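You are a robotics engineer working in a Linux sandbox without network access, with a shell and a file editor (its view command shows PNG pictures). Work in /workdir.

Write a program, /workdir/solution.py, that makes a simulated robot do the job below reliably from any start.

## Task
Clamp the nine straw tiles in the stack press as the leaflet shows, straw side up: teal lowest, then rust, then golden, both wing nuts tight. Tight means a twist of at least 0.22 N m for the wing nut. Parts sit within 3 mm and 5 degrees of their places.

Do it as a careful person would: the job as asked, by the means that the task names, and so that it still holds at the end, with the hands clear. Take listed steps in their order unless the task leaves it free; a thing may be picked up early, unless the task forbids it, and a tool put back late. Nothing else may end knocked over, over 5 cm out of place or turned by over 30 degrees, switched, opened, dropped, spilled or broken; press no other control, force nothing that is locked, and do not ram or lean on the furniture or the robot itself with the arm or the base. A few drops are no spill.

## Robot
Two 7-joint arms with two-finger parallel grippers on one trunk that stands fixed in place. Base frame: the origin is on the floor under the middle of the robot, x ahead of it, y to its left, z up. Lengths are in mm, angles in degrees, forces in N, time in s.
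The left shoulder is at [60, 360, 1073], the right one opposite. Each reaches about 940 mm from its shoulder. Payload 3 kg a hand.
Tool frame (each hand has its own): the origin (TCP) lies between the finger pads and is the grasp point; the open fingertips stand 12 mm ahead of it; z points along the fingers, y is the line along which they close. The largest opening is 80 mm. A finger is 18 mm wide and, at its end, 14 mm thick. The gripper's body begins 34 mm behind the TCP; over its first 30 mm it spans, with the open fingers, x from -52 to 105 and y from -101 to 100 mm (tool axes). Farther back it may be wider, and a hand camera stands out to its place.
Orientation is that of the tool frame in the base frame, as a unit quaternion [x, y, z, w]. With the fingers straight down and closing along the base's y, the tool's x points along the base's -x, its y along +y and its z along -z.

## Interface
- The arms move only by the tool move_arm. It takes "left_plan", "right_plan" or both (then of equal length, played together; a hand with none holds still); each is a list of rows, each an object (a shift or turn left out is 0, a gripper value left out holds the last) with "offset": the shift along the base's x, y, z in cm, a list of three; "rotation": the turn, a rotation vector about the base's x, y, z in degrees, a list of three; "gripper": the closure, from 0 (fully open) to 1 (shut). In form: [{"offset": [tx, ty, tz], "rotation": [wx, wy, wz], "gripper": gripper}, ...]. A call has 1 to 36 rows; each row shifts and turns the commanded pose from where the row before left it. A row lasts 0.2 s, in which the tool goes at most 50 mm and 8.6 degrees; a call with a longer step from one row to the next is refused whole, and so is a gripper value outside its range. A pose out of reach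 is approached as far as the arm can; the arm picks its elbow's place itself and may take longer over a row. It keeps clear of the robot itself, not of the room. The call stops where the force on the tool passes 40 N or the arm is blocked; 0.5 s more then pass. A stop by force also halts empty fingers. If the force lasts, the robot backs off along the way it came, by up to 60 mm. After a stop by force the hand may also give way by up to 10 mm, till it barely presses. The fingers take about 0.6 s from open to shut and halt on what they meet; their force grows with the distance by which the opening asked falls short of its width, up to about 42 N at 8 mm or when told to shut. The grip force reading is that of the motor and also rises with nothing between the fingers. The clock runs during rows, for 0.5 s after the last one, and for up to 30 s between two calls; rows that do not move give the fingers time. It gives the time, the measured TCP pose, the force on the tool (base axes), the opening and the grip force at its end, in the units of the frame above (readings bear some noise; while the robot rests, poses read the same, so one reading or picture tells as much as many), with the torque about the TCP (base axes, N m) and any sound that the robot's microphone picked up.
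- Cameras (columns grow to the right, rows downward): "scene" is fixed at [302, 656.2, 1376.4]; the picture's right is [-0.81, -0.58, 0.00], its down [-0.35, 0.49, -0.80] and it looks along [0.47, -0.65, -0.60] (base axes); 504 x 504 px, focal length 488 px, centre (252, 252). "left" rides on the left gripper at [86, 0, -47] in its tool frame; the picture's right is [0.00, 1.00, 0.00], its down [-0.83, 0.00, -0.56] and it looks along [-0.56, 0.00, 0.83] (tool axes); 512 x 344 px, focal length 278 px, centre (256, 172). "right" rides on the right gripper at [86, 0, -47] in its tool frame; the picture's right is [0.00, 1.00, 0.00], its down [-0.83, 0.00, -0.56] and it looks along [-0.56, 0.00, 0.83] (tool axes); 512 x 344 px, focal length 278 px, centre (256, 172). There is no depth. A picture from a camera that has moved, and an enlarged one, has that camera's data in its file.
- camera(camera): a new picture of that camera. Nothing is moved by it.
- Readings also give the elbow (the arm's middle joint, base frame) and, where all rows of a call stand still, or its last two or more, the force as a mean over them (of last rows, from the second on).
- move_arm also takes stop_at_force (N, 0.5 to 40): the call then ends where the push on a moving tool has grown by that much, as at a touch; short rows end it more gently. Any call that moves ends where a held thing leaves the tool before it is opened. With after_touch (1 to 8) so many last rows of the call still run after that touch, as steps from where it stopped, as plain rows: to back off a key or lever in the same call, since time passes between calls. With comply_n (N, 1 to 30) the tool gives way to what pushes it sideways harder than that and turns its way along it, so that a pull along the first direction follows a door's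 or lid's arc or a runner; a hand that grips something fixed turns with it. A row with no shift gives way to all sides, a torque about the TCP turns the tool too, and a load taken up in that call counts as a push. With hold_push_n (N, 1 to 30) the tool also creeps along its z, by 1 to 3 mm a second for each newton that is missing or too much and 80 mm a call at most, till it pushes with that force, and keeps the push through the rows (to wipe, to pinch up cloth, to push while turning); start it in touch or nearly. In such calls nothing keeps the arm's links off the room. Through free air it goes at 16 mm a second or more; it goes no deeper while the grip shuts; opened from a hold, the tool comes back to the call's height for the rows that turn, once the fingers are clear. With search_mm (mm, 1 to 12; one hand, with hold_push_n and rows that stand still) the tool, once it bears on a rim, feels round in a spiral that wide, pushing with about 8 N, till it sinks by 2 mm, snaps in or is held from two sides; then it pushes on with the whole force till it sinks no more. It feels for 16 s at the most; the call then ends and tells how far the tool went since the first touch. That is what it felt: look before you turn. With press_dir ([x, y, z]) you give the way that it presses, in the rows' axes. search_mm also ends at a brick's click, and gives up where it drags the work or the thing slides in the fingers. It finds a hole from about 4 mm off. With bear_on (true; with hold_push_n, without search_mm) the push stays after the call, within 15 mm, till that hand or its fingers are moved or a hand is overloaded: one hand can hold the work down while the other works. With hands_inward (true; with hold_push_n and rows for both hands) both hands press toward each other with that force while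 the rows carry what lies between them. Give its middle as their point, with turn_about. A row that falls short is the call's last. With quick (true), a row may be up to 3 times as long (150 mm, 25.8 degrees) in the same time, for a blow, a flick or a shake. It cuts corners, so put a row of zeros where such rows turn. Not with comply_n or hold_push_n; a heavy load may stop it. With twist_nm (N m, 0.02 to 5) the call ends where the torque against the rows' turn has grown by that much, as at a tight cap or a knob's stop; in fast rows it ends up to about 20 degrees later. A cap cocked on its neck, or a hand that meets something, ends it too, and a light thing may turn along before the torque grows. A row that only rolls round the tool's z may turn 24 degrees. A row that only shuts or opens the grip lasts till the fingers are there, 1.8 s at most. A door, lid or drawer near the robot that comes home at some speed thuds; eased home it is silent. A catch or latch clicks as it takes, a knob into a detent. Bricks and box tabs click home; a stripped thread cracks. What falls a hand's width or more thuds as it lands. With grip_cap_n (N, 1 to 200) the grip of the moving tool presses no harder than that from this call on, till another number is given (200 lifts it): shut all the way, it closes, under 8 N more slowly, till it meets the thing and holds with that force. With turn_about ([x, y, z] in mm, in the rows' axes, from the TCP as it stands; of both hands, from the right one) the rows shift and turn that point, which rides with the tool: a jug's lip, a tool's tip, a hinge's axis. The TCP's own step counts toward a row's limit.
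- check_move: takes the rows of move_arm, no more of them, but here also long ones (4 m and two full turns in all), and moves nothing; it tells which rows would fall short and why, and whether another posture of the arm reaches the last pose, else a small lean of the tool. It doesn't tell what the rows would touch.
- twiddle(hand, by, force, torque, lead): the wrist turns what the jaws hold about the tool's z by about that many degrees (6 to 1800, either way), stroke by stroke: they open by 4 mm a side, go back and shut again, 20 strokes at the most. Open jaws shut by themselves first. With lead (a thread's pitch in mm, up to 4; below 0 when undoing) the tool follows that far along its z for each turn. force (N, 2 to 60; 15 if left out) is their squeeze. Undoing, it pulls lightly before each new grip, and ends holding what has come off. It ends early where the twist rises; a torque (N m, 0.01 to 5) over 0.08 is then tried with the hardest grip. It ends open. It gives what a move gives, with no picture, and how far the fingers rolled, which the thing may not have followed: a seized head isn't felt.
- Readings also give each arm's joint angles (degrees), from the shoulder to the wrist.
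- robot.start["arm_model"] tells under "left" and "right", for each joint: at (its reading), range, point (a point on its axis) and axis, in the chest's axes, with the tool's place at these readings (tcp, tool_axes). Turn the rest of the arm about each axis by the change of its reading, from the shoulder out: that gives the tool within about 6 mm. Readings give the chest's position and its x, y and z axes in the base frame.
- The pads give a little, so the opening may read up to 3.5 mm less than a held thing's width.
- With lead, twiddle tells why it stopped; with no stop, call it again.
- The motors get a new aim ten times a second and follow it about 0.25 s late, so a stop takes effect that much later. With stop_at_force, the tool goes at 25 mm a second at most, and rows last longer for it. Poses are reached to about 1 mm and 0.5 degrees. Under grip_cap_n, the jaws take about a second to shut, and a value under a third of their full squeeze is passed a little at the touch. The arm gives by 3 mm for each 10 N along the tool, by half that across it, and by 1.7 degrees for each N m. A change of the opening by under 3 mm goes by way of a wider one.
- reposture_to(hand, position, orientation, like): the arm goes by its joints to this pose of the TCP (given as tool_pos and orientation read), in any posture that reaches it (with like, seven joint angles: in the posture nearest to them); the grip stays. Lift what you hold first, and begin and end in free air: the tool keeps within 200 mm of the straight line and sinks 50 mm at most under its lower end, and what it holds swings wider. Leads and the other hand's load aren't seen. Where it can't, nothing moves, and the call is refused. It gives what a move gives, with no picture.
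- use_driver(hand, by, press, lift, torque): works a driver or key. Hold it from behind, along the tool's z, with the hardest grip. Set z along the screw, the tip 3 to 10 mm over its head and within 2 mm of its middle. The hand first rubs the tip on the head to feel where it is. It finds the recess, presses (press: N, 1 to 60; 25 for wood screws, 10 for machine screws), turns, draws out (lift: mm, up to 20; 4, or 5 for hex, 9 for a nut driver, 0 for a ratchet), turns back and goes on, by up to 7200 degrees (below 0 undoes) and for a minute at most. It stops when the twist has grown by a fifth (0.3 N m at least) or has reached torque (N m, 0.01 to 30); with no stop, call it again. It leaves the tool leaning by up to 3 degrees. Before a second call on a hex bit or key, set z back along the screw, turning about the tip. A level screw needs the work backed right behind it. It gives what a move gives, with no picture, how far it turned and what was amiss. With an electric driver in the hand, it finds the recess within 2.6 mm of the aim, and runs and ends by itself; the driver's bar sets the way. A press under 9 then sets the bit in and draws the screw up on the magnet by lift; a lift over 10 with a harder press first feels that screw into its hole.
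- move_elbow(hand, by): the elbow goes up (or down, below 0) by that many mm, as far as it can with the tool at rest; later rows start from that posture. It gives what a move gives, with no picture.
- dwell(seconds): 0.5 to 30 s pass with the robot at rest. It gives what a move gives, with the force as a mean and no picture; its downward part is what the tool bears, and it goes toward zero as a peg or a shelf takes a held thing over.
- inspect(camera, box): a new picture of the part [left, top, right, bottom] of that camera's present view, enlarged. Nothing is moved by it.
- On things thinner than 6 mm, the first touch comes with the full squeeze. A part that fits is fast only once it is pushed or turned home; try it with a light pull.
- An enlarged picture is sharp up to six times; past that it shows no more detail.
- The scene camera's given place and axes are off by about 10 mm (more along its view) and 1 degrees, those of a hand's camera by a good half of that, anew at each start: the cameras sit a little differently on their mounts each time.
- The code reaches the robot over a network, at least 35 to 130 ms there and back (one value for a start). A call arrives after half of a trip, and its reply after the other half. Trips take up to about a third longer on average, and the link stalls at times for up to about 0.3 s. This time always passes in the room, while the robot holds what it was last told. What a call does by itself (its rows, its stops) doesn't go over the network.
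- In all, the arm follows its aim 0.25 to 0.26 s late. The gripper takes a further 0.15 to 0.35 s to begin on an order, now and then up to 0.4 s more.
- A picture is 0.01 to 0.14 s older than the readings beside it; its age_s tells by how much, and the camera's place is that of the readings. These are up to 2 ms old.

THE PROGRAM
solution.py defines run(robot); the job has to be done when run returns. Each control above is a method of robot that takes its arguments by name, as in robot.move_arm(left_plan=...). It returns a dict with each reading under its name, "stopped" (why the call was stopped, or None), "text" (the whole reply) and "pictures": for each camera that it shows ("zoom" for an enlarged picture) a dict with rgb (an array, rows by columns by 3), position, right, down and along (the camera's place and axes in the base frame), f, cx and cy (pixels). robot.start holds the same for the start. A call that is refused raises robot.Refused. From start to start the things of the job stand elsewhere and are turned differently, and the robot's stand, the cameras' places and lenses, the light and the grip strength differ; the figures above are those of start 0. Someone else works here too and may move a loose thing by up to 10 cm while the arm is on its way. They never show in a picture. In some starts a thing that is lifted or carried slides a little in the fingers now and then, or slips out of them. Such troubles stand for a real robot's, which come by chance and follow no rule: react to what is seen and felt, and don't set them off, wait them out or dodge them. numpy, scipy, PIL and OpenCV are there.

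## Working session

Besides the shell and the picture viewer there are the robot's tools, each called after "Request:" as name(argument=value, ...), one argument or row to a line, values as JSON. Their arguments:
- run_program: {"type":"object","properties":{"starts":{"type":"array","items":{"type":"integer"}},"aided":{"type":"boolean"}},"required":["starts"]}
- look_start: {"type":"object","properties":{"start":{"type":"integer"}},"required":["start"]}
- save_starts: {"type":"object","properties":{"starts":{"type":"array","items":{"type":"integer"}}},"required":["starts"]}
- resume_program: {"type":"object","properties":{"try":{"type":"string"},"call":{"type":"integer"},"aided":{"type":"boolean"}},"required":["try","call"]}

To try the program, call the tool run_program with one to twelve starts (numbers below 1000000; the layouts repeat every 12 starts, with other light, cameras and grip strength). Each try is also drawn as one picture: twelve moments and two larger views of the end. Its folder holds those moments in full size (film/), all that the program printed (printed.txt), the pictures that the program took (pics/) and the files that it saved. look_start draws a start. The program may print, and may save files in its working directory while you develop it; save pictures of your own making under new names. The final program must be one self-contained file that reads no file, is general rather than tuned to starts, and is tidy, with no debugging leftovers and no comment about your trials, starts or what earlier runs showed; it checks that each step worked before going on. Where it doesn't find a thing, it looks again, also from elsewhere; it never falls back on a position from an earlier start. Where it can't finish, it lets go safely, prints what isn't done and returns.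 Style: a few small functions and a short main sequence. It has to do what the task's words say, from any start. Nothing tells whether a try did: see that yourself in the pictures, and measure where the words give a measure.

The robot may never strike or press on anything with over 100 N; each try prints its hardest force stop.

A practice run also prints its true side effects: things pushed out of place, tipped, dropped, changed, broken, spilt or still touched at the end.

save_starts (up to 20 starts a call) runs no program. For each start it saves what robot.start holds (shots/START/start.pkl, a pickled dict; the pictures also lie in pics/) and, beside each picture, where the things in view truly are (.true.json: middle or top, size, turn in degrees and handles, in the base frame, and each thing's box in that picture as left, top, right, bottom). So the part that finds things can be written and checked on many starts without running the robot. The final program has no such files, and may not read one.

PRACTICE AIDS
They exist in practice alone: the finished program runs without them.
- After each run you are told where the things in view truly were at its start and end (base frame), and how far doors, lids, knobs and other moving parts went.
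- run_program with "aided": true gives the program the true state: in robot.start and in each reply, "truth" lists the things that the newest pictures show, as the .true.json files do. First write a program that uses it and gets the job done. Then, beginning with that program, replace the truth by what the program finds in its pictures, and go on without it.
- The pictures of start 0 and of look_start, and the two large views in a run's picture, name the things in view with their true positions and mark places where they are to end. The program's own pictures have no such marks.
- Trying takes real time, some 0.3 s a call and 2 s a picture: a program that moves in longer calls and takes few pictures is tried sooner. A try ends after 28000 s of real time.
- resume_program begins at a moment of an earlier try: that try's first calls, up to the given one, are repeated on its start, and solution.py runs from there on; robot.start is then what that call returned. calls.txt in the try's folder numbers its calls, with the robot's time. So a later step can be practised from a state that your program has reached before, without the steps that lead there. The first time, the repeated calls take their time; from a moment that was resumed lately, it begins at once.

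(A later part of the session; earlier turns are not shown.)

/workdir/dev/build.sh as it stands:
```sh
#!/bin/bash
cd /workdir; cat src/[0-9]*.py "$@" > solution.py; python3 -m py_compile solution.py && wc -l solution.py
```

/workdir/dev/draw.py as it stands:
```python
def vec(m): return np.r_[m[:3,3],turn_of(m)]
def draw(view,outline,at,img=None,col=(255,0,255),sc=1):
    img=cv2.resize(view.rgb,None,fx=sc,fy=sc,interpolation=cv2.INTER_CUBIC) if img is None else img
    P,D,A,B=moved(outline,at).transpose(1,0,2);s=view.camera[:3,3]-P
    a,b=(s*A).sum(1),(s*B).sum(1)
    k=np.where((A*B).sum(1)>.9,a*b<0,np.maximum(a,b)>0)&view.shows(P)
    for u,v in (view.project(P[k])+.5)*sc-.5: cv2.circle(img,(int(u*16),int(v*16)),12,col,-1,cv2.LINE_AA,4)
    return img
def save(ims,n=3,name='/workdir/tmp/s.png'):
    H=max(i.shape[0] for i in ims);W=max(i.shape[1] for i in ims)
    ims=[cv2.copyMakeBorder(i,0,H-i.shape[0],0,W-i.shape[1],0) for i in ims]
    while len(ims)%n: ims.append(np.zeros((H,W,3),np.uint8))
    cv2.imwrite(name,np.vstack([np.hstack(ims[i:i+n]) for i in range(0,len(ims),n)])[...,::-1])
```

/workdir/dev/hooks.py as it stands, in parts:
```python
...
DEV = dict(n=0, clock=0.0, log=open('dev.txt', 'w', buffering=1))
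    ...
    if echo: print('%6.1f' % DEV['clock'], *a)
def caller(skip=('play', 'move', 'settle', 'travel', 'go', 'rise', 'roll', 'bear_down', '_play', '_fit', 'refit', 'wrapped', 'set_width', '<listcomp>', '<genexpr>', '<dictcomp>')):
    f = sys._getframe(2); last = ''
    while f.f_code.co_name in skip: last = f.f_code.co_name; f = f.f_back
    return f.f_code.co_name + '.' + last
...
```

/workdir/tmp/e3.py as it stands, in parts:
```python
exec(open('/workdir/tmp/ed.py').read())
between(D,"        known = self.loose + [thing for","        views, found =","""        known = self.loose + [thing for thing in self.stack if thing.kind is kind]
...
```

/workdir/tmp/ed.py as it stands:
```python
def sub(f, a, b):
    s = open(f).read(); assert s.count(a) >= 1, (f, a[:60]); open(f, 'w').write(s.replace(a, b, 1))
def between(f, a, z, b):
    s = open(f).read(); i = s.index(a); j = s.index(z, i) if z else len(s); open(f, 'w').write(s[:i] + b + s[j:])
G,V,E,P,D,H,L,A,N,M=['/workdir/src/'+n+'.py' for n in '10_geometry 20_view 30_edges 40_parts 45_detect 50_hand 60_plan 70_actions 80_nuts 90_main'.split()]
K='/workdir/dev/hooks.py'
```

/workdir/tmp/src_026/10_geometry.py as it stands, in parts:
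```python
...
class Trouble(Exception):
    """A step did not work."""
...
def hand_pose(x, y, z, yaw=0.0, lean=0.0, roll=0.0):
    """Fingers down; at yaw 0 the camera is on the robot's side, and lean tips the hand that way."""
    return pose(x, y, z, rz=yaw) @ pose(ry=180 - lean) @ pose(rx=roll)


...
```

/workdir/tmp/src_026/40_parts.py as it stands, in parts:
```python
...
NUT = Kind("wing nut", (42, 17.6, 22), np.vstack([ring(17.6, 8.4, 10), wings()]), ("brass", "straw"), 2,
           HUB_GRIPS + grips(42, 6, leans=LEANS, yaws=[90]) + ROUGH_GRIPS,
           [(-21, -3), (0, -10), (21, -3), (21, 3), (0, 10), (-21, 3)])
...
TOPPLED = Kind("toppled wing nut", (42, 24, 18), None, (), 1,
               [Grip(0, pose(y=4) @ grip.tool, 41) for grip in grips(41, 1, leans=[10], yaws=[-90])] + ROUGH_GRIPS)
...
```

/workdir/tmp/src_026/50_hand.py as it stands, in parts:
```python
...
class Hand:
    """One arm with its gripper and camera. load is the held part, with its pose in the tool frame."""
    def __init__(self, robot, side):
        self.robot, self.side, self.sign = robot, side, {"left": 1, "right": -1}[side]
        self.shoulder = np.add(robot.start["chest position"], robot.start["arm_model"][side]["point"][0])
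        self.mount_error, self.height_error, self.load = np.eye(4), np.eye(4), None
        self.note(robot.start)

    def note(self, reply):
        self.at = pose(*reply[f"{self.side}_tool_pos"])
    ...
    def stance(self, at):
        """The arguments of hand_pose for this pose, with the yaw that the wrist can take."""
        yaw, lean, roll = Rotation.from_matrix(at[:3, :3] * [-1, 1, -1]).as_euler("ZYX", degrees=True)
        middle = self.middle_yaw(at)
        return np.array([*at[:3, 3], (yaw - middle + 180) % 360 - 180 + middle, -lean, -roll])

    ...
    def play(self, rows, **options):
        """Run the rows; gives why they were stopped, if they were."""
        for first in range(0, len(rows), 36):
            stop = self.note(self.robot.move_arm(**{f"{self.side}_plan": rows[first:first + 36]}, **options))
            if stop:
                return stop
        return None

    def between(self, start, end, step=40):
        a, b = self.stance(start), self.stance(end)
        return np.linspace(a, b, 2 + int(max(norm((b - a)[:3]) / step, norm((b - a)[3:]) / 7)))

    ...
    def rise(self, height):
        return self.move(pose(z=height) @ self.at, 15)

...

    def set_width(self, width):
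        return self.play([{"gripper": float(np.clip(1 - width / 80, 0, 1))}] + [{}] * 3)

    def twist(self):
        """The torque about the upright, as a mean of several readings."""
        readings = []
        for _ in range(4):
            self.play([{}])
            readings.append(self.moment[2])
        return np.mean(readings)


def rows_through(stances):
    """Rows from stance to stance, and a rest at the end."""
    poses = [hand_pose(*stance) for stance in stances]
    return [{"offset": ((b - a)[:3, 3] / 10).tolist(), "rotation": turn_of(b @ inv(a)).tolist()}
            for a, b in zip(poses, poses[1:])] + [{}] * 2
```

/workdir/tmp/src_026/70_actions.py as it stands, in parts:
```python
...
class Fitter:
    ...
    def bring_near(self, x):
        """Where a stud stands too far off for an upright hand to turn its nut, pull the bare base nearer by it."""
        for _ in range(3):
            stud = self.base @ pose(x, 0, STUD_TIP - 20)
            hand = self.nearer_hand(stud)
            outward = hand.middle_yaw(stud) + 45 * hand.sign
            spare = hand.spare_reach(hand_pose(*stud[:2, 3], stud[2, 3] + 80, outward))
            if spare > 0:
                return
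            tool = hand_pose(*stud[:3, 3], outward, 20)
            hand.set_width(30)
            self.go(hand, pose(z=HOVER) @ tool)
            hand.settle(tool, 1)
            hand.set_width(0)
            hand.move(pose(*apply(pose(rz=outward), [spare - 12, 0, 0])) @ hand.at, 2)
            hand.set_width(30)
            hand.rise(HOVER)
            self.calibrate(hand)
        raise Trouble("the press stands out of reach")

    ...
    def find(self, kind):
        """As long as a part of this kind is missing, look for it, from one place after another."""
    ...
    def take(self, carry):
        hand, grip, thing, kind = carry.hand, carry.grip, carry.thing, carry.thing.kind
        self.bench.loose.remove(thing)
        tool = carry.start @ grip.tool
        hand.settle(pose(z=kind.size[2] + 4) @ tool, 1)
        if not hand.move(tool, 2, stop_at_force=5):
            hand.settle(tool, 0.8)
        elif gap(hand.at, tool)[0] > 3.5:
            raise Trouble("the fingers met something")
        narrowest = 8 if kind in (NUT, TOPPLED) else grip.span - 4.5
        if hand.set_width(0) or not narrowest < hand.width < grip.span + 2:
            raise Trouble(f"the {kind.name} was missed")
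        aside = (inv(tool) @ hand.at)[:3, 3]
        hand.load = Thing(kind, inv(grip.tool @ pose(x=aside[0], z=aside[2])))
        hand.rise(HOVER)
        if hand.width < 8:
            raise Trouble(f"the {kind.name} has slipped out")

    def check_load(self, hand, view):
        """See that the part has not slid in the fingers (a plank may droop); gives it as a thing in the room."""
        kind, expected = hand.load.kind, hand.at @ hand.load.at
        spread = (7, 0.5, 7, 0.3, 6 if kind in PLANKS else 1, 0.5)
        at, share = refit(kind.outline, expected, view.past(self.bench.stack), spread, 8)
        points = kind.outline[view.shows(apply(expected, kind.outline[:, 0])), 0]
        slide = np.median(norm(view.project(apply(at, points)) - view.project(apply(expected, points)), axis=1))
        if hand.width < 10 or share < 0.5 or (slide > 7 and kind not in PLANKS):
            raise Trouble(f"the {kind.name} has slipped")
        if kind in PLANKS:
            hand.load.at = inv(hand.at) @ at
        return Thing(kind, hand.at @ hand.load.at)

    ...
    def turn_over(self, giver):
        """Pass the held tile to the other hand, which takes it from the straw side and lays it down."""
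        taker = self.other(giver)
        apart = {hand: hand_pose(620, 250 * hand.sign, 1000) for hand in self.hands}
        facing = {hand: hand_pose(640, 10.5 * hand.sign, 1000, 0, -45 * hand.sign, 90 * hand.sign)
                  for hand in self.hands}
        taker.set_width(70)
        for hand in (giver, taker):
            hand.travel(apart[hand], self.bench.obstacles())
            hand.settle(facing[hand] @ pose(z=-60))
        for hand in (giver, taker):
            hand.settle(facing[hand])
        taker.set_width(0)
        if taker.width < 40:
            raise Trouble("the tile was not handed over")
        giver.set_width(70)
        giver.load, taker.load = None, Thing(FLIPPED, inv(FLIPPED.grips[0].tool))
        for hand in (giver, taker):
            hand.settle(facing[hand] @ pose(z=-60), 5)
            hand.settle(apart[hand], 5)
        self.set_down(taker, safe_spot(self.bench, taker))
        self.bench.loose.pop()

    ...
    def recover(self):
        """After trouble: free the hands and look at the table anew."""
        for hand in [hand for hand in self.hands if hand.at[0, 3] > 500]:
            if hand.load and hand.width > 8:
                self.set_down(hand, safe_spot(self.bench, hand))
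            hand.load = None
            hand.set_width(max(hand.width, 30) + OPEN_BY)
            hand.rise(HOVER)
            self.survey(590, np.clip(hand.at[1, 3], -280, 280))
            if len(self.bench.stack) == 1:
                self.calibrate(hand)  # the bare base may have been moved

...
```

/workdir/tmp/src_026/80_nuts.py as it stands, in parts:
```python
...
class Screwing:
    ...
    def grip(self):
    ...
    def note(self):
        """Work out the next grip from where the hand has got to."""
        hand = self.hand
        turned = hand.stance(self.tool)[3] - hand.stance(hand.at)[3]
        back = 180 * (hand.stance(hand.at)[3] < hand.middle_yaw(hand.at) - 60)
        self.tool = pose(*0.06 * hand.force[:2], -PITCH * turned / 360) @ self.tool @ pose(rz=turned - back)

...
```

```bash
cd /workdir; for s in 026_start44:712 026_start45:405 026_start53:251 026_start54:656 024_start24:251 023_start25:260 023_start21:195 023_start27:1299 021_start13:1023 021_start16:977 021_start18:973 021_start17:581; do r=${s%:*}; t=${s#*:}; echo "== $r"; grep -E "fit [0-9]+ approach" runs/$r/dev.txt | awk -v t=$t '$1<t' | tail -1 | sed 's/.*share/  from/; s/  */ /g'; grep -E "put right|fit [0-9]+ approach|match|turn over" runs/$r/dev.txt | awk -v t=$t '$1>t' | head -3 | sed 's/change.*share//; s/  */ /g'; done; for d in runs/026_start*; do echo $d $(grep TWIST $d/dev.txt | tail -4 | awk '{print $3,$4}') $(grep -c -i crack $d/dev.txt); done
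```

```text
== 026_start44
 from 0.97 at [ 794.9 -427.6 739.8 0. 0. 34.3]
 737.2 fit 97 approach.refit 0.95 at [ 794.5 -427.5 739.6 0. 0. 35.6]
 737.2 fit 98 approach.refit 0.95 at [ 794.5 -427.5 739.6 0. 0. 35.6]
 794.8 fit 101 approach.refit 0.95 at [ 601.6 -151.9 739.6 0. -0. 79.6]
== 026_start45
 from 0.79 at [ 764.2 -310.8 739.8 -0. -0. -2.6]
 547.8 fit 14 approach.refit 0.98 at [ 772.3 -261.9 739.4 0. 0. 78.5]
 547.8 fit 15 approach.refit 0.98 at [ 772.3 -261.9 739.4 0. 0. 78.4]
 680.5 fit 25 approach.refit 0.89 at [ 909.7 -320.6 739.9 -0. 0. 27. ]
== 026_start53
 from 0.98 at [ 940.5 -378.2 738.9 -0. -0. 79.6]
 290.6 fit 25 approach.refit 1.00 at [ 940.4 -378.4 738.8 -0. -0. -2.2]
 290.6 fit 26 approach.refit 1.00 at [ 940.4 -378.4 738.8 -0. -0. -2.2]
 322.5 fit 27 approach.refit 0.91 at [ 629.5 -209.6 739.4 0. -0. 81.7]
== 026_start54
 from 0.95 at [ 753. -431. 739.6 0. 0. 33.6]
 690.5 fit 97 approach.refit 0.93 at [ 758.7 -247.5 739.7 -0. -0. 6.3]
 690.5 fit 98 approach.refit 0.83 at [ 758.9 -247.5 739.7 -0. -0. 6.3]
 743.8 fit 107 approach.refit 1.00 at [ 828.1 -226.4 739.4 -0. -0. 16.7]
== 024_start24
 from 0.91 at [ 880.1 -400.8 738.8 -0. -0. 67.1]
 279.4 fit 16 approach. 0.97 at [ 882.5 -401.3 739. -0. -0. 67.7]
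 327.5 fit 23 approach. 0.92 at [588.8 236. 740. -0. -0. 88.5]
 372.8 fit 25 approach. 0.96 at [587.4 235.9 739.7 0. -0. 92.1]
== 023_start25
 from 1.00 at [ 899.7 -414.6 738.9 0. -0. 3. ]
 292.7 fit 16 approach. 0.99 at [ 902.1 -415.3 739.2 0. 0. 3. ]
 352.5 fit 23 approach. 0.16 at [743.6 290.2 740.2 -0. -0. 97.9]
 380.4 fit 25 approach. 0.96 at [650.9 262.6 740.5 0. -0. 93.8]
== 023_start21
 from 0.85 at [ 909.6 -320.8 739.7 -0. 0. 26.8]
 223.0 fit 10 approach. 0.26 at [ 895.3 -306.1 739.9 0. -0. 26.6]
 245.7 fit 11 approach. 0.86 at [ 762.4 -311.6 740. -0. -0. -3.2]
 297.9 fit 17 approach. 0.94 at [ 916.8 -351.8 739.5 -0. 0. 26.4]
== 023_start27
 from 0.83 at [ 628.4 -30.6 740.5 0. -0. -100.6]
1320.1 match 103 wing nut [626.8 -32.2 739.9 -0. -0. 95.9] 0.83
1320.1 fit 104 approach. 0.85 at [626.5 -31.4 740.2 -0. -0. 97.3]
== 021_start13
 from 0.83 at [629.1 -15.6 740.6 -0. 0. 100.9]
1098.6 put right wing nut [708.1 43.5 835. -8. 8.9 80.2]
1139.5 match 156 toppled wing nut [ 728.7 52.2 834. -0. -0. -113.6] 0.46
1213.5 put right wing nut [709.2 27. 840.7 -16.9 -1.5 88.8]
== 021_start16
 from 0.84 at [623.8 -70.9 740.3 -0. -0. 125.8]
1048.0 put right wing nut [869.7 16.3 733.6 10.9 4.4 151.1]
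1085.0 put right wing nut [869.7 16.3 733.6 10.9 4.4 151.1]
1100.6 put right wing nut [869.7 16.3 733.6 10.9 4.4 151.1]
== 021_start18
 from 0.88 at [623.5 -81.1 740.5 -0. 0. 90.5]
1040.1 put right wing nut [714.4 -8.6 833.6 -0.2 -19.1 104.8]
1076.7 match 145 wing nut [727.5 -26.1 834. 0. 0. 116.8] 0.43
1076.7 fit 146 approach. 0.47 at [724.9 -27.8 833.9 0. 0. 118.1]
== 021_start17
 from 1.00 at [ 628.8 -210. 739. -0. 0. 81.7]
 606.5 fit 22 approach. 0.99 at [ 628. -209.8 739.1 -0. 0. 81.7]
 665.1 fit 28 approach. 0.96 at [657.2 314.2 739.4 0. -0.1 97.9]
 742.5 fit 32 approach. 0.91 at [ 678.8 -401.9 739.3 -0. -0. 24.4]
runs/026_start44 right 0.34 right 0.46 left 0.45 right 0.58 0
runs/026_start45 0
runs/026_start46 right 0.31 right 0.32 right 0.33 right 0.37 0
runs/026_start47 right 0.35 right 0.39 left 0.63 right 0.40 0
runs/026_start48 right 0.31 right 0.35 right 0.34 right 0.36 0
runs/026_start49 right 0.37 left 0.48 right 0.29 right 0.43 0
runs/026_start50 right 0.34 right 0.30 right 0.34 right 0.48 0
runs/026_start51 right 0.31 right 0.52 left 0.55 right 0.53 0
runs/026_start52 right 0.33 right 0.33 right 0.34 right 0.38 0
runs/026_start53 right 0.30 right 0.37 left 0.41 right 0.49 0
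runs/026_start54 right 0.31 right 0.51 left 0.58 right 0.60 0
runs/026_start67 right 0.30 right 0.35 right 0.34 right 0.55 0
```

```bash
cd /workdir; head -3 runs/026_start45/calls.txt | cut -c1-200; grep -nE " 2(1[6-9]|2[0-9])\.[0-9]" runs/026_start45/calls.txt | cut -c1-260; cat dev/x.py | head -50
```

```text
1 1.4 s move_arm
2 4.2 s move_arm
3 7.0 s move_arm
71:71 216.3 s move_arm
72:72 216.4 s camera
73:73 218.0 s move_arm
74:74 219.2 s move_arm
75:75 221.6 s move_arm
76:76 223.2 s move_arm
77:77 225.0 s move_arm
78:78 227.4 s move_arm
79:79 229.2 s move_arm

def anyhow(F, kind): return {key: Way(0, None) for key in product(F.hands, range(len(kind.grips)))}
def topple(F, n):
    global BAR_TOP
    BAR_TOP = 70
    for layer in ((CAUL, 0, 24), (CAUL, 0, 38), (BAR, 0, 52)): persist(F, F.add, *layer)
    for k in range(6):
        def step():
            c = F.fetch(NUT, {key: Way(0, None) for key in product(F.hands, (0, 1))}); h = c.hand
            log('GOT IT', k, echo=True)
            if k == 5: return F.set_down(h, safe_spot(F.bench, h))
            h.play([{'rotation': [5, 5 * (-1) ** k, 0]}] * (1 + k % 3) + [{}])
            h.set_width(40); h.load = None; log('dropped', k)
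        persist(F, step); F.recover()
def clear(F, kind, on):
    def again():
        for _ in range(5):
            F.find(kind)
            if not F.bench.strays(): break
            F.put_right(F.bench.strays()[0])
        log('CLEARED' if not F.bench.misses(kind) and not F.bench.strays() else 'MISSING', kind.name, on, echo=True)
    persist(F, again)
def heaps(F, n):
    rng = np.random.default_rng(n); F.preview = lambda c: None
    for k, (kind, on) in enumerate([(TEAL, 'flip'), (RUST, 'base'), (GOLDEN, 'tile'), (TEAL, 'edge'), (CAUL, 'plank'), (RUST, 'tile'), (GOLDEN, 'flip')]):
        def step():
            ends = {key: w for key, w in anyhow(F, kind).items() if abs(F.hands[0].stance(kind.grips[key[1]].tool)[4]) < (1 if on == 'flip' else 11) and (on != 'flip' or abs(kind.grips[key[1]].tool[0, 3]) < 1)}
            c = F.fetch(kind, ends); h = c.hand
            if on == 'flip': return F.turn_over(h)
            others = sorted([t for t in F.bench.loose if t.kind in (PLANKS if on == 'plank' else TILES)], key=lambda t: norm(t.at[:2, 3] - [680, 250 * h.sign]))
            a = rng.uniform(0, 6.3)
            xy = {'base': apply(F.base, [rng.uniform(-50, 0), rng.uniform(-8, 8), 0])[:2], 'edge': apply(F.base, [-20, 55, 0])[:2], 'plank': others[0].at[:2, 3] + [35, 10]}.get(on, others[0].at[:2, 3] + rng.uniform(22, 36) * np.array([np.cos(a), np.sin(a)]))
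            part = h.at @ h.load.at
            F.go(h, pose(*xy - part[:2, 3], 45) @ h.at); h.set_width(80); h.load = None; log('dropped', kind.name, on, xy)
        persist(F, step); F.recover(); clear(F, kind, on)
def near(F, n):
    real = Hand.spare_reach
    Hand.spare_reach = lambda h, at: real(h, at) - 25 * (sys._getframe(1).f_code.co_name == 'bring_near')
    for x in STUDS: persist(F, F.bring_near, x); log('BASE', vec(F.base), echo=True)
    Hand.spare_reach = real
def ontop(F, n):
    rng = np.random.default_rng(n)
    for kind, under in ((TEAL, RUST), (TEAL, GOLDEN)):
        def step():
            c = F.fetch(kind, {key: w for key, w in anyhow(F, kind).items() if abs(F.hands[0].stance(kind.grips[key[1]].tool)[4]) < 1}); h = c.hand
            t = min((t for t in F.bench.loose if t.kind is under), key=lambda t: norm(t.at[:2, 3] - [680, -280]))
            F.set_down(h, pose(*t.at[:2, 3] + rng.uniform(-18, 18, 2), TABLE + 10, rz=yaw_of(h.at @ h.load.at))); F.bench.loose.pop(); log('laid on', t.at[:2, 3])
            F.survey(590, -280); log('SEEN', [(t.kind.name, vec(t.at)[:3]) for t in F.bench.loose if t.kind in TILES])
        persist(F, step)
        if n % 2: break
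```

```bash
cd /workdir; cat > dev/y.py <<'E'

def experiment(robot):
    asked = float(open('/workdir/dev/variant').read())
    h = Hand(robot, 'left')
    h.set_width(asked); print('w', h.width, h.reply['left_finger_force'])
    print(h.rise(45), h.width)
    line = h.between(h.at, hand_pose(756.7, -14.2, 825, -7.2, 25), 30)
    path = np.array([np.r_[x, y, max(z, 880), turn] for x, y, z, *turn in line])
    print(h.play(rows_through(h.between(h.at, hand_pose(*path[0]))) + rows_through(path)), h.stance(h.at), h.width)
    t = h.reply['text']; print(t[t.find('heard'):][:30])
    print([(np.round(t['centre']).tolist(), t['tilt']) for t in robot.camera(camera='scene').get('truth', []) if 'teal' in t['name']])
DEV['main'] = experiment
E
echo 0 > dev/variant; dev/build.sh dev/hooks.py dev/y.py
```

```text
1490 solution.py
```

Request:
resume_program(
  try="026_start45",
  call=75,
  aided=true,
)

```text
start 45: the program ran to its end; ended at 229 s after 4 calls; force stops 0; side effects: stack teal2 is still touched; picture: runs/027_start45/film.png
truly, at the start (base frame, mm): iron press base middle [776.0, -17.0, 795.0], turned -97.0 degrees; teal straw tile middle [763.0, -311.0, 745.0], turned -93.0 degrees; teal straw tile middle [611.0, -185.0, 745.0], turned -70.0 degrees; teal straw tile middle [909.0, -321.0, 745.0], turned -63.0 degrees; beaded caul middle [674.0, 269.0, 747.0], turned -91.0 degrees; rust straw tile middle [617.0, -406.0, 745.0], turned -125.0 degrees; rust straw tile middle [732.0, -214.0, 745.0], turned -115.0 degrees; rust straw tile middle [834.0, -320.0, 745.0], turned -90.0 degrees; beaded caul middle [752.0, 320.0, 747.0], turned -90.0 degrees; golden straw tile middle [891.0, -185.0, 745.0], turned -118.0 degrees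; golden straw tile middle [677.0, -311.0, 745.0], turned -90.0 degrees; golden straw tile middle [798.0, -427.0, 745.0], turned -58.0 degrees; dark pressure bar middle [855.0, 325.0, 749.0], turned -102.0 degrees; thick washer middle [601.0, 43.0, 744.0], turned -58.0 degrees; thick washer middle [657.0, 81.0, 744.0], turned -116.0 degrees; wing nut middle [649.0, -28.0, 751.0], turned -110.0 degrees
truly, at the end (base frame, mm): iron press base middle [776.0, -17.0, 795.0], turned -97.0 degrees; teal straw tile middle [763.0, -311.0, 745.0], turned -93.0 degrees; teal straw tile middle [778.0, -14.0, 856.0], turned -7.0 degrees; teal straw tile middle [909.0, -321.0, 745.0], turned -63.0 degrees; beaded caul middle [674.0, 269.0, 747.0], turned -91.0 degrees; rust straw tile middle [617.0, -406.0, 745.0], turned -125.0 degrees; rust straw tile middle [732.0, -214.0, 745.0], turned -115.0 degrees; rust straw tile middle [834.0, -320.0, 745.0], turned -90.0 degrees; beaded caul middle [752.0, 320.0, 747.0], turned -90.0 degrees; golden straw tile middle [891.0, -185.0, 745.0], turned -118.0 degrees; golden straw tile middle [677.0, -311.0, 745.0], turned -90.0 degrees; golden straw tile middle [798.0, -427.0, 745.0], turned -58.0 degrees; dark pressure bar middle [855.0, 325.0, 749.0], turned -102.0 degrees; thick washer middle [601.0, 43.0, 744.0], turned -58.0 degrees; thick washer middle [657.0, 81.0, 744.0], turned -116.0 degrees; wing nut middle [649.0, -28.0, 751.0], turned -110.0 degrees
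w 46.5 40.2
None 46.5
None [758.4 -11.8 880.4  -7.5  24.8  -0.1] 46.5
]
[([763.0, -311.0, 745.0], 0), ([778.0, -14.0, 856.0], 23), ([909.0, -321.0, 745.0], 0)]
```

```bash
cd /workdir; echo 38.5 > dev/variant; cat runs/027_start45/dev.txt | cut -c1-150
```

```text
 222.8 l experiment.set_width 4  [ 607.  -261.1  757.1  -72.    24.8   -0. ] w 46.5 F [-0.1  0.   0.1] M [0.04, 0.0, -0.03] q [ 39  70  13  61   0  26
 224.6 l experiment.rise 6  [ 606.5 -263.1  802.1  -72.    24.8   -0. ] w 46.5 F [-0.2  0.  -0.1] M [-0.01, -0.01, 0.01] q [ 38  64  13  65   0  28 -2
 228.4 l experiment. 16  [758.4 -11.8 880.4  -7.5  24.8  -0.1] w 46.5 F [ 0.5  0.4 -0.2] M [-0.02, -0.02, -0.01] q [ 43  48 -18  84   6  25  21] el [ 
```

Request:
resume_program(
  try="026_start45",
  call=75,
  aided=true,
)

```text
start 45: the program ran to its end; ended at 229 s after 4 calls; force stops 0; side effects: stack teal2 is still touched; picture: runs/028_start45/film.png
truly, at the start (base frame, mm): iron press base middle [776.0, -17.0, 795.0], turned -97.0 degrees; teal straw tile middle [763.0, -311.0, 745.0], turned -93.0 degrees; teal straw tile middle [611.0, -185.0, 745.0], turned -70.0 degrees; teal straw tile middle [909.0, -321.0, 745.0], turned -63.0 degrees; beaded caul middle [674.0, 269.0, 747.0], turned -91.0 degrees; rust straw tile middle [617.0, -406.0, 745.0], turned -125.0 degrees; rust straw tile middle [732.0, -214.0, 745.0], turned -115.0 degrees; rust straw tile middle [834.0, -320.0, 745.0], turned -90.0 degrees; beaded caul middle [752.0, 320.0, 747.0], turned -90.0 degrees; golden straw tile middle [891.0, -185.0, 745.0], turned -118.0 degrees; golden straw tile middle [677.0, -311.0, 745.0], turned -90.0 degrees; golden straw tile middle [798.0, -427.0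, 745.0], turned -58.0 degrees; dark pressure bar middle [855.0, 325.0, 749.0], turned -102.0 degrees; thick washer middle [601.0, 43.0, 744.0], turned -58.0 degrees; thick washer middle [657.0, 81.0, 744.0], turned -116.0 degrees; wing nut middle [649.0, -28.0, 751.0], turned -110.0 degrees
truly, at the end (base frame, mm): iron press base middle [776.0, -17.0, 795.0], turned -97.0 degrees; teal straw tile middle [763.0, -311.0, 745.0], turned -93.0 degrees; teal straw tile middle [779.0, -15.0, 869.0], turned -8.0 degrees; teal straw tile middle [909.0, -321.0, 745.0], turned -63.0 degrees; beaded caul middle [674.0, 269.0, 747.0], turned -91.0 degrees; rust straw tile middle [617.0, -406.0, 745.0], turned -125.0 degrees; rust straw tile middle [732.0, -214.0, 745.0], turned -115.0 degrees; rust straw tile middle [834.0, -320.0, 745.0], turned -90.0 degrees; beaded caul middle [752.0, 320.0, 747.0], turned -90.0 degrees; golden straw tile middle [891.0, -185.0, 745.0], turned -118.0 degrees; golden straw tile middle [677.0, -311.0, 745.0], turned -90.0 degrees; golden straw tile middle [798.0, -427.0, 745.0], turned -58.0 degrees; dark pressure bar middle [855.0, 325.0, 749.0], turned -102.0 degrees; thick washer middle [601.0, 43.0, 744.0], turned -58.0 degrees; thick washer middle [657.0, 81.0, 744.0], turned -116.0 degrees; wing nut middle [649.0, -28.0, 751.0], turned -110.0 degrees
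w 46.6 35.1
None 46.6
None [758.1 -11.9 881.1  -7.3  24.8   0. ] 46.6
]
[([763.0, -311.0, 745.0], 0), ([779.0, -15.0, 869.0], 0), ([909.0, -321.0, 745.0], 0)]
```

```bash
cd /workdir; cat > tmp/e1.py <<'E'
exec(open('/workdir/tmp/ed.py').read())
sub(H,'''        self.note(robot.start)
''','''        self.note(robot.start)
        self.asked = self.width
''')
sub(H,'''    def set_width(self, width):
        return self.play([{"gripper": float(np.clip(1 - width / 80, 0, 1))}] + [{}] * 3)
''','''    def set_width(self, width):
        self.asked = float(np.clip(width, 0, 80))
        return self.play([{"gripper": 1 - self.asked / 80}] + [{}] * 3)

    def shut_on(self, narrowest, widest):
        """Grip with full force but no further, so as not to pinch a sliding part; tells whether the width is right."""
        return not self.set_width(narrowest - 7) and narrowest < self.width < widest

    def holds(self):
        return self.width > self.asked + 3
''')
sub(A,'''        narrowest = 8 if kind in (NUT, TOPPLED) else grip.span - 4.5
        if hand.set_width(0) or not narrowest < hand.width < grip.span + 2:
''','''        if not hand.shut_on(8 if kind in (NUT, TOPPLED) else grip.span - 4.5, grip.span + 2):
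''')
sub(A,'''        if hand.width < 8:
            raise Trouble(f"the {kind.name} has slipped out")''','''        if not hand.holds():
            raise Trouble(f"the {kind.name} has slipped out")''')
sub(A,'''if hand.width < 10 or share < 0.5''','''if not hand.holds() or share < 0.5''')
sub(A,'''        taker.set_width(0)
        if taker.width < 40:
''','''        if not taker.shut_on(43, 55):
''')
sub(A,'''if hand.load and hand.width > 8:''','''if hand.load and hand.holds():''')
sub(N,'''        hand.set_width(0)
        if not 13 < hand.width < 22:
''','''        if hand.set_width(0) or not 13 < hand.width < 22:
''')
E
python3 tmp/e1.py; grep -n "width" src/70_actions.py src/80_nuts.py | cut -c1-170; awk 'length>120{print FILENAME": "FNR": "length}' src/*.py
```

```text
src/70_actions.py:40:        hand.set_width(80)
src/70_actions.py:68:            hand.set_width(30)
src/70_actions.py:71:            hand.set_width(0)
src/70_actions.py:73:            hand.set_width(30)
src/70_actions.py:80:        hand.set_width(80)
src/70_actions.py:99:        hand.set_width(SHUT)
src/70_actions.py:109:        hand.set_width(carry.grip.span + OPEN_BY)
src/70_actions.py:159:    def release(self, hand, width=0):
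src/70_actions.py:160:        hand.set_width(max(width, hand.width + OPEN_BY))
src/70_actions.py:192:        taker.set_width(70)
src/70_actions.py:200:        giver.set_width(70)
src/70_actions.py:310:            hand.set_width(max(hand.width, 30) + OPEN_BY)
src/70_actions.py:323:                hand.set_width(max(hand.width, 50))
src/80_nuts.py:35:        hand.set_width(56)
src/80_nuts.py:39:        if hand.set_width(0) or not 13 < hand.width < 22:
src/80_nuts.py:76:        self.hand.set_width(56)
```

```bash
cd /workdir; cat > tmp/e1.py <<'E'
exec(open('/workdir/tmp/ed.py').read())
sub(N,'''        if hand.set_width(0) or not 13 < hand.width < 22:
''','''        hand.set_width(0)
        if not 13 < hand.width < 22:
''')
sub(K,"'set_width', '<listcomp>'","'set_width', 'shut_on', '<listcomp>'")
E
python3 tmp/e1.py; tail -12 dev/x.py; dev/build.sh dev/hooks.py dev/x.py
```

```text
    for layer in list(layers())[:7]: persist(F, F.add, *layer)
    log('ONTOP DONE', echo=True)
def main(robot):
    n = int(os.getcwd().split('start')[-1])
    if not 100 <= n < 500: return _run(robot)
    F = Fitter(robot); DEV['limit'] = 1800
    try:
        for h in F.hands: F.calibrate(h)
        if n >= 300: near(F, n)
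        [0, topple, heaps, ontop, lambda F, n: 0][n // 100](F, n)
    except Trouble: log('GAVE UP', echo=True)
DEV['main'] = main
1547 solution.py
```

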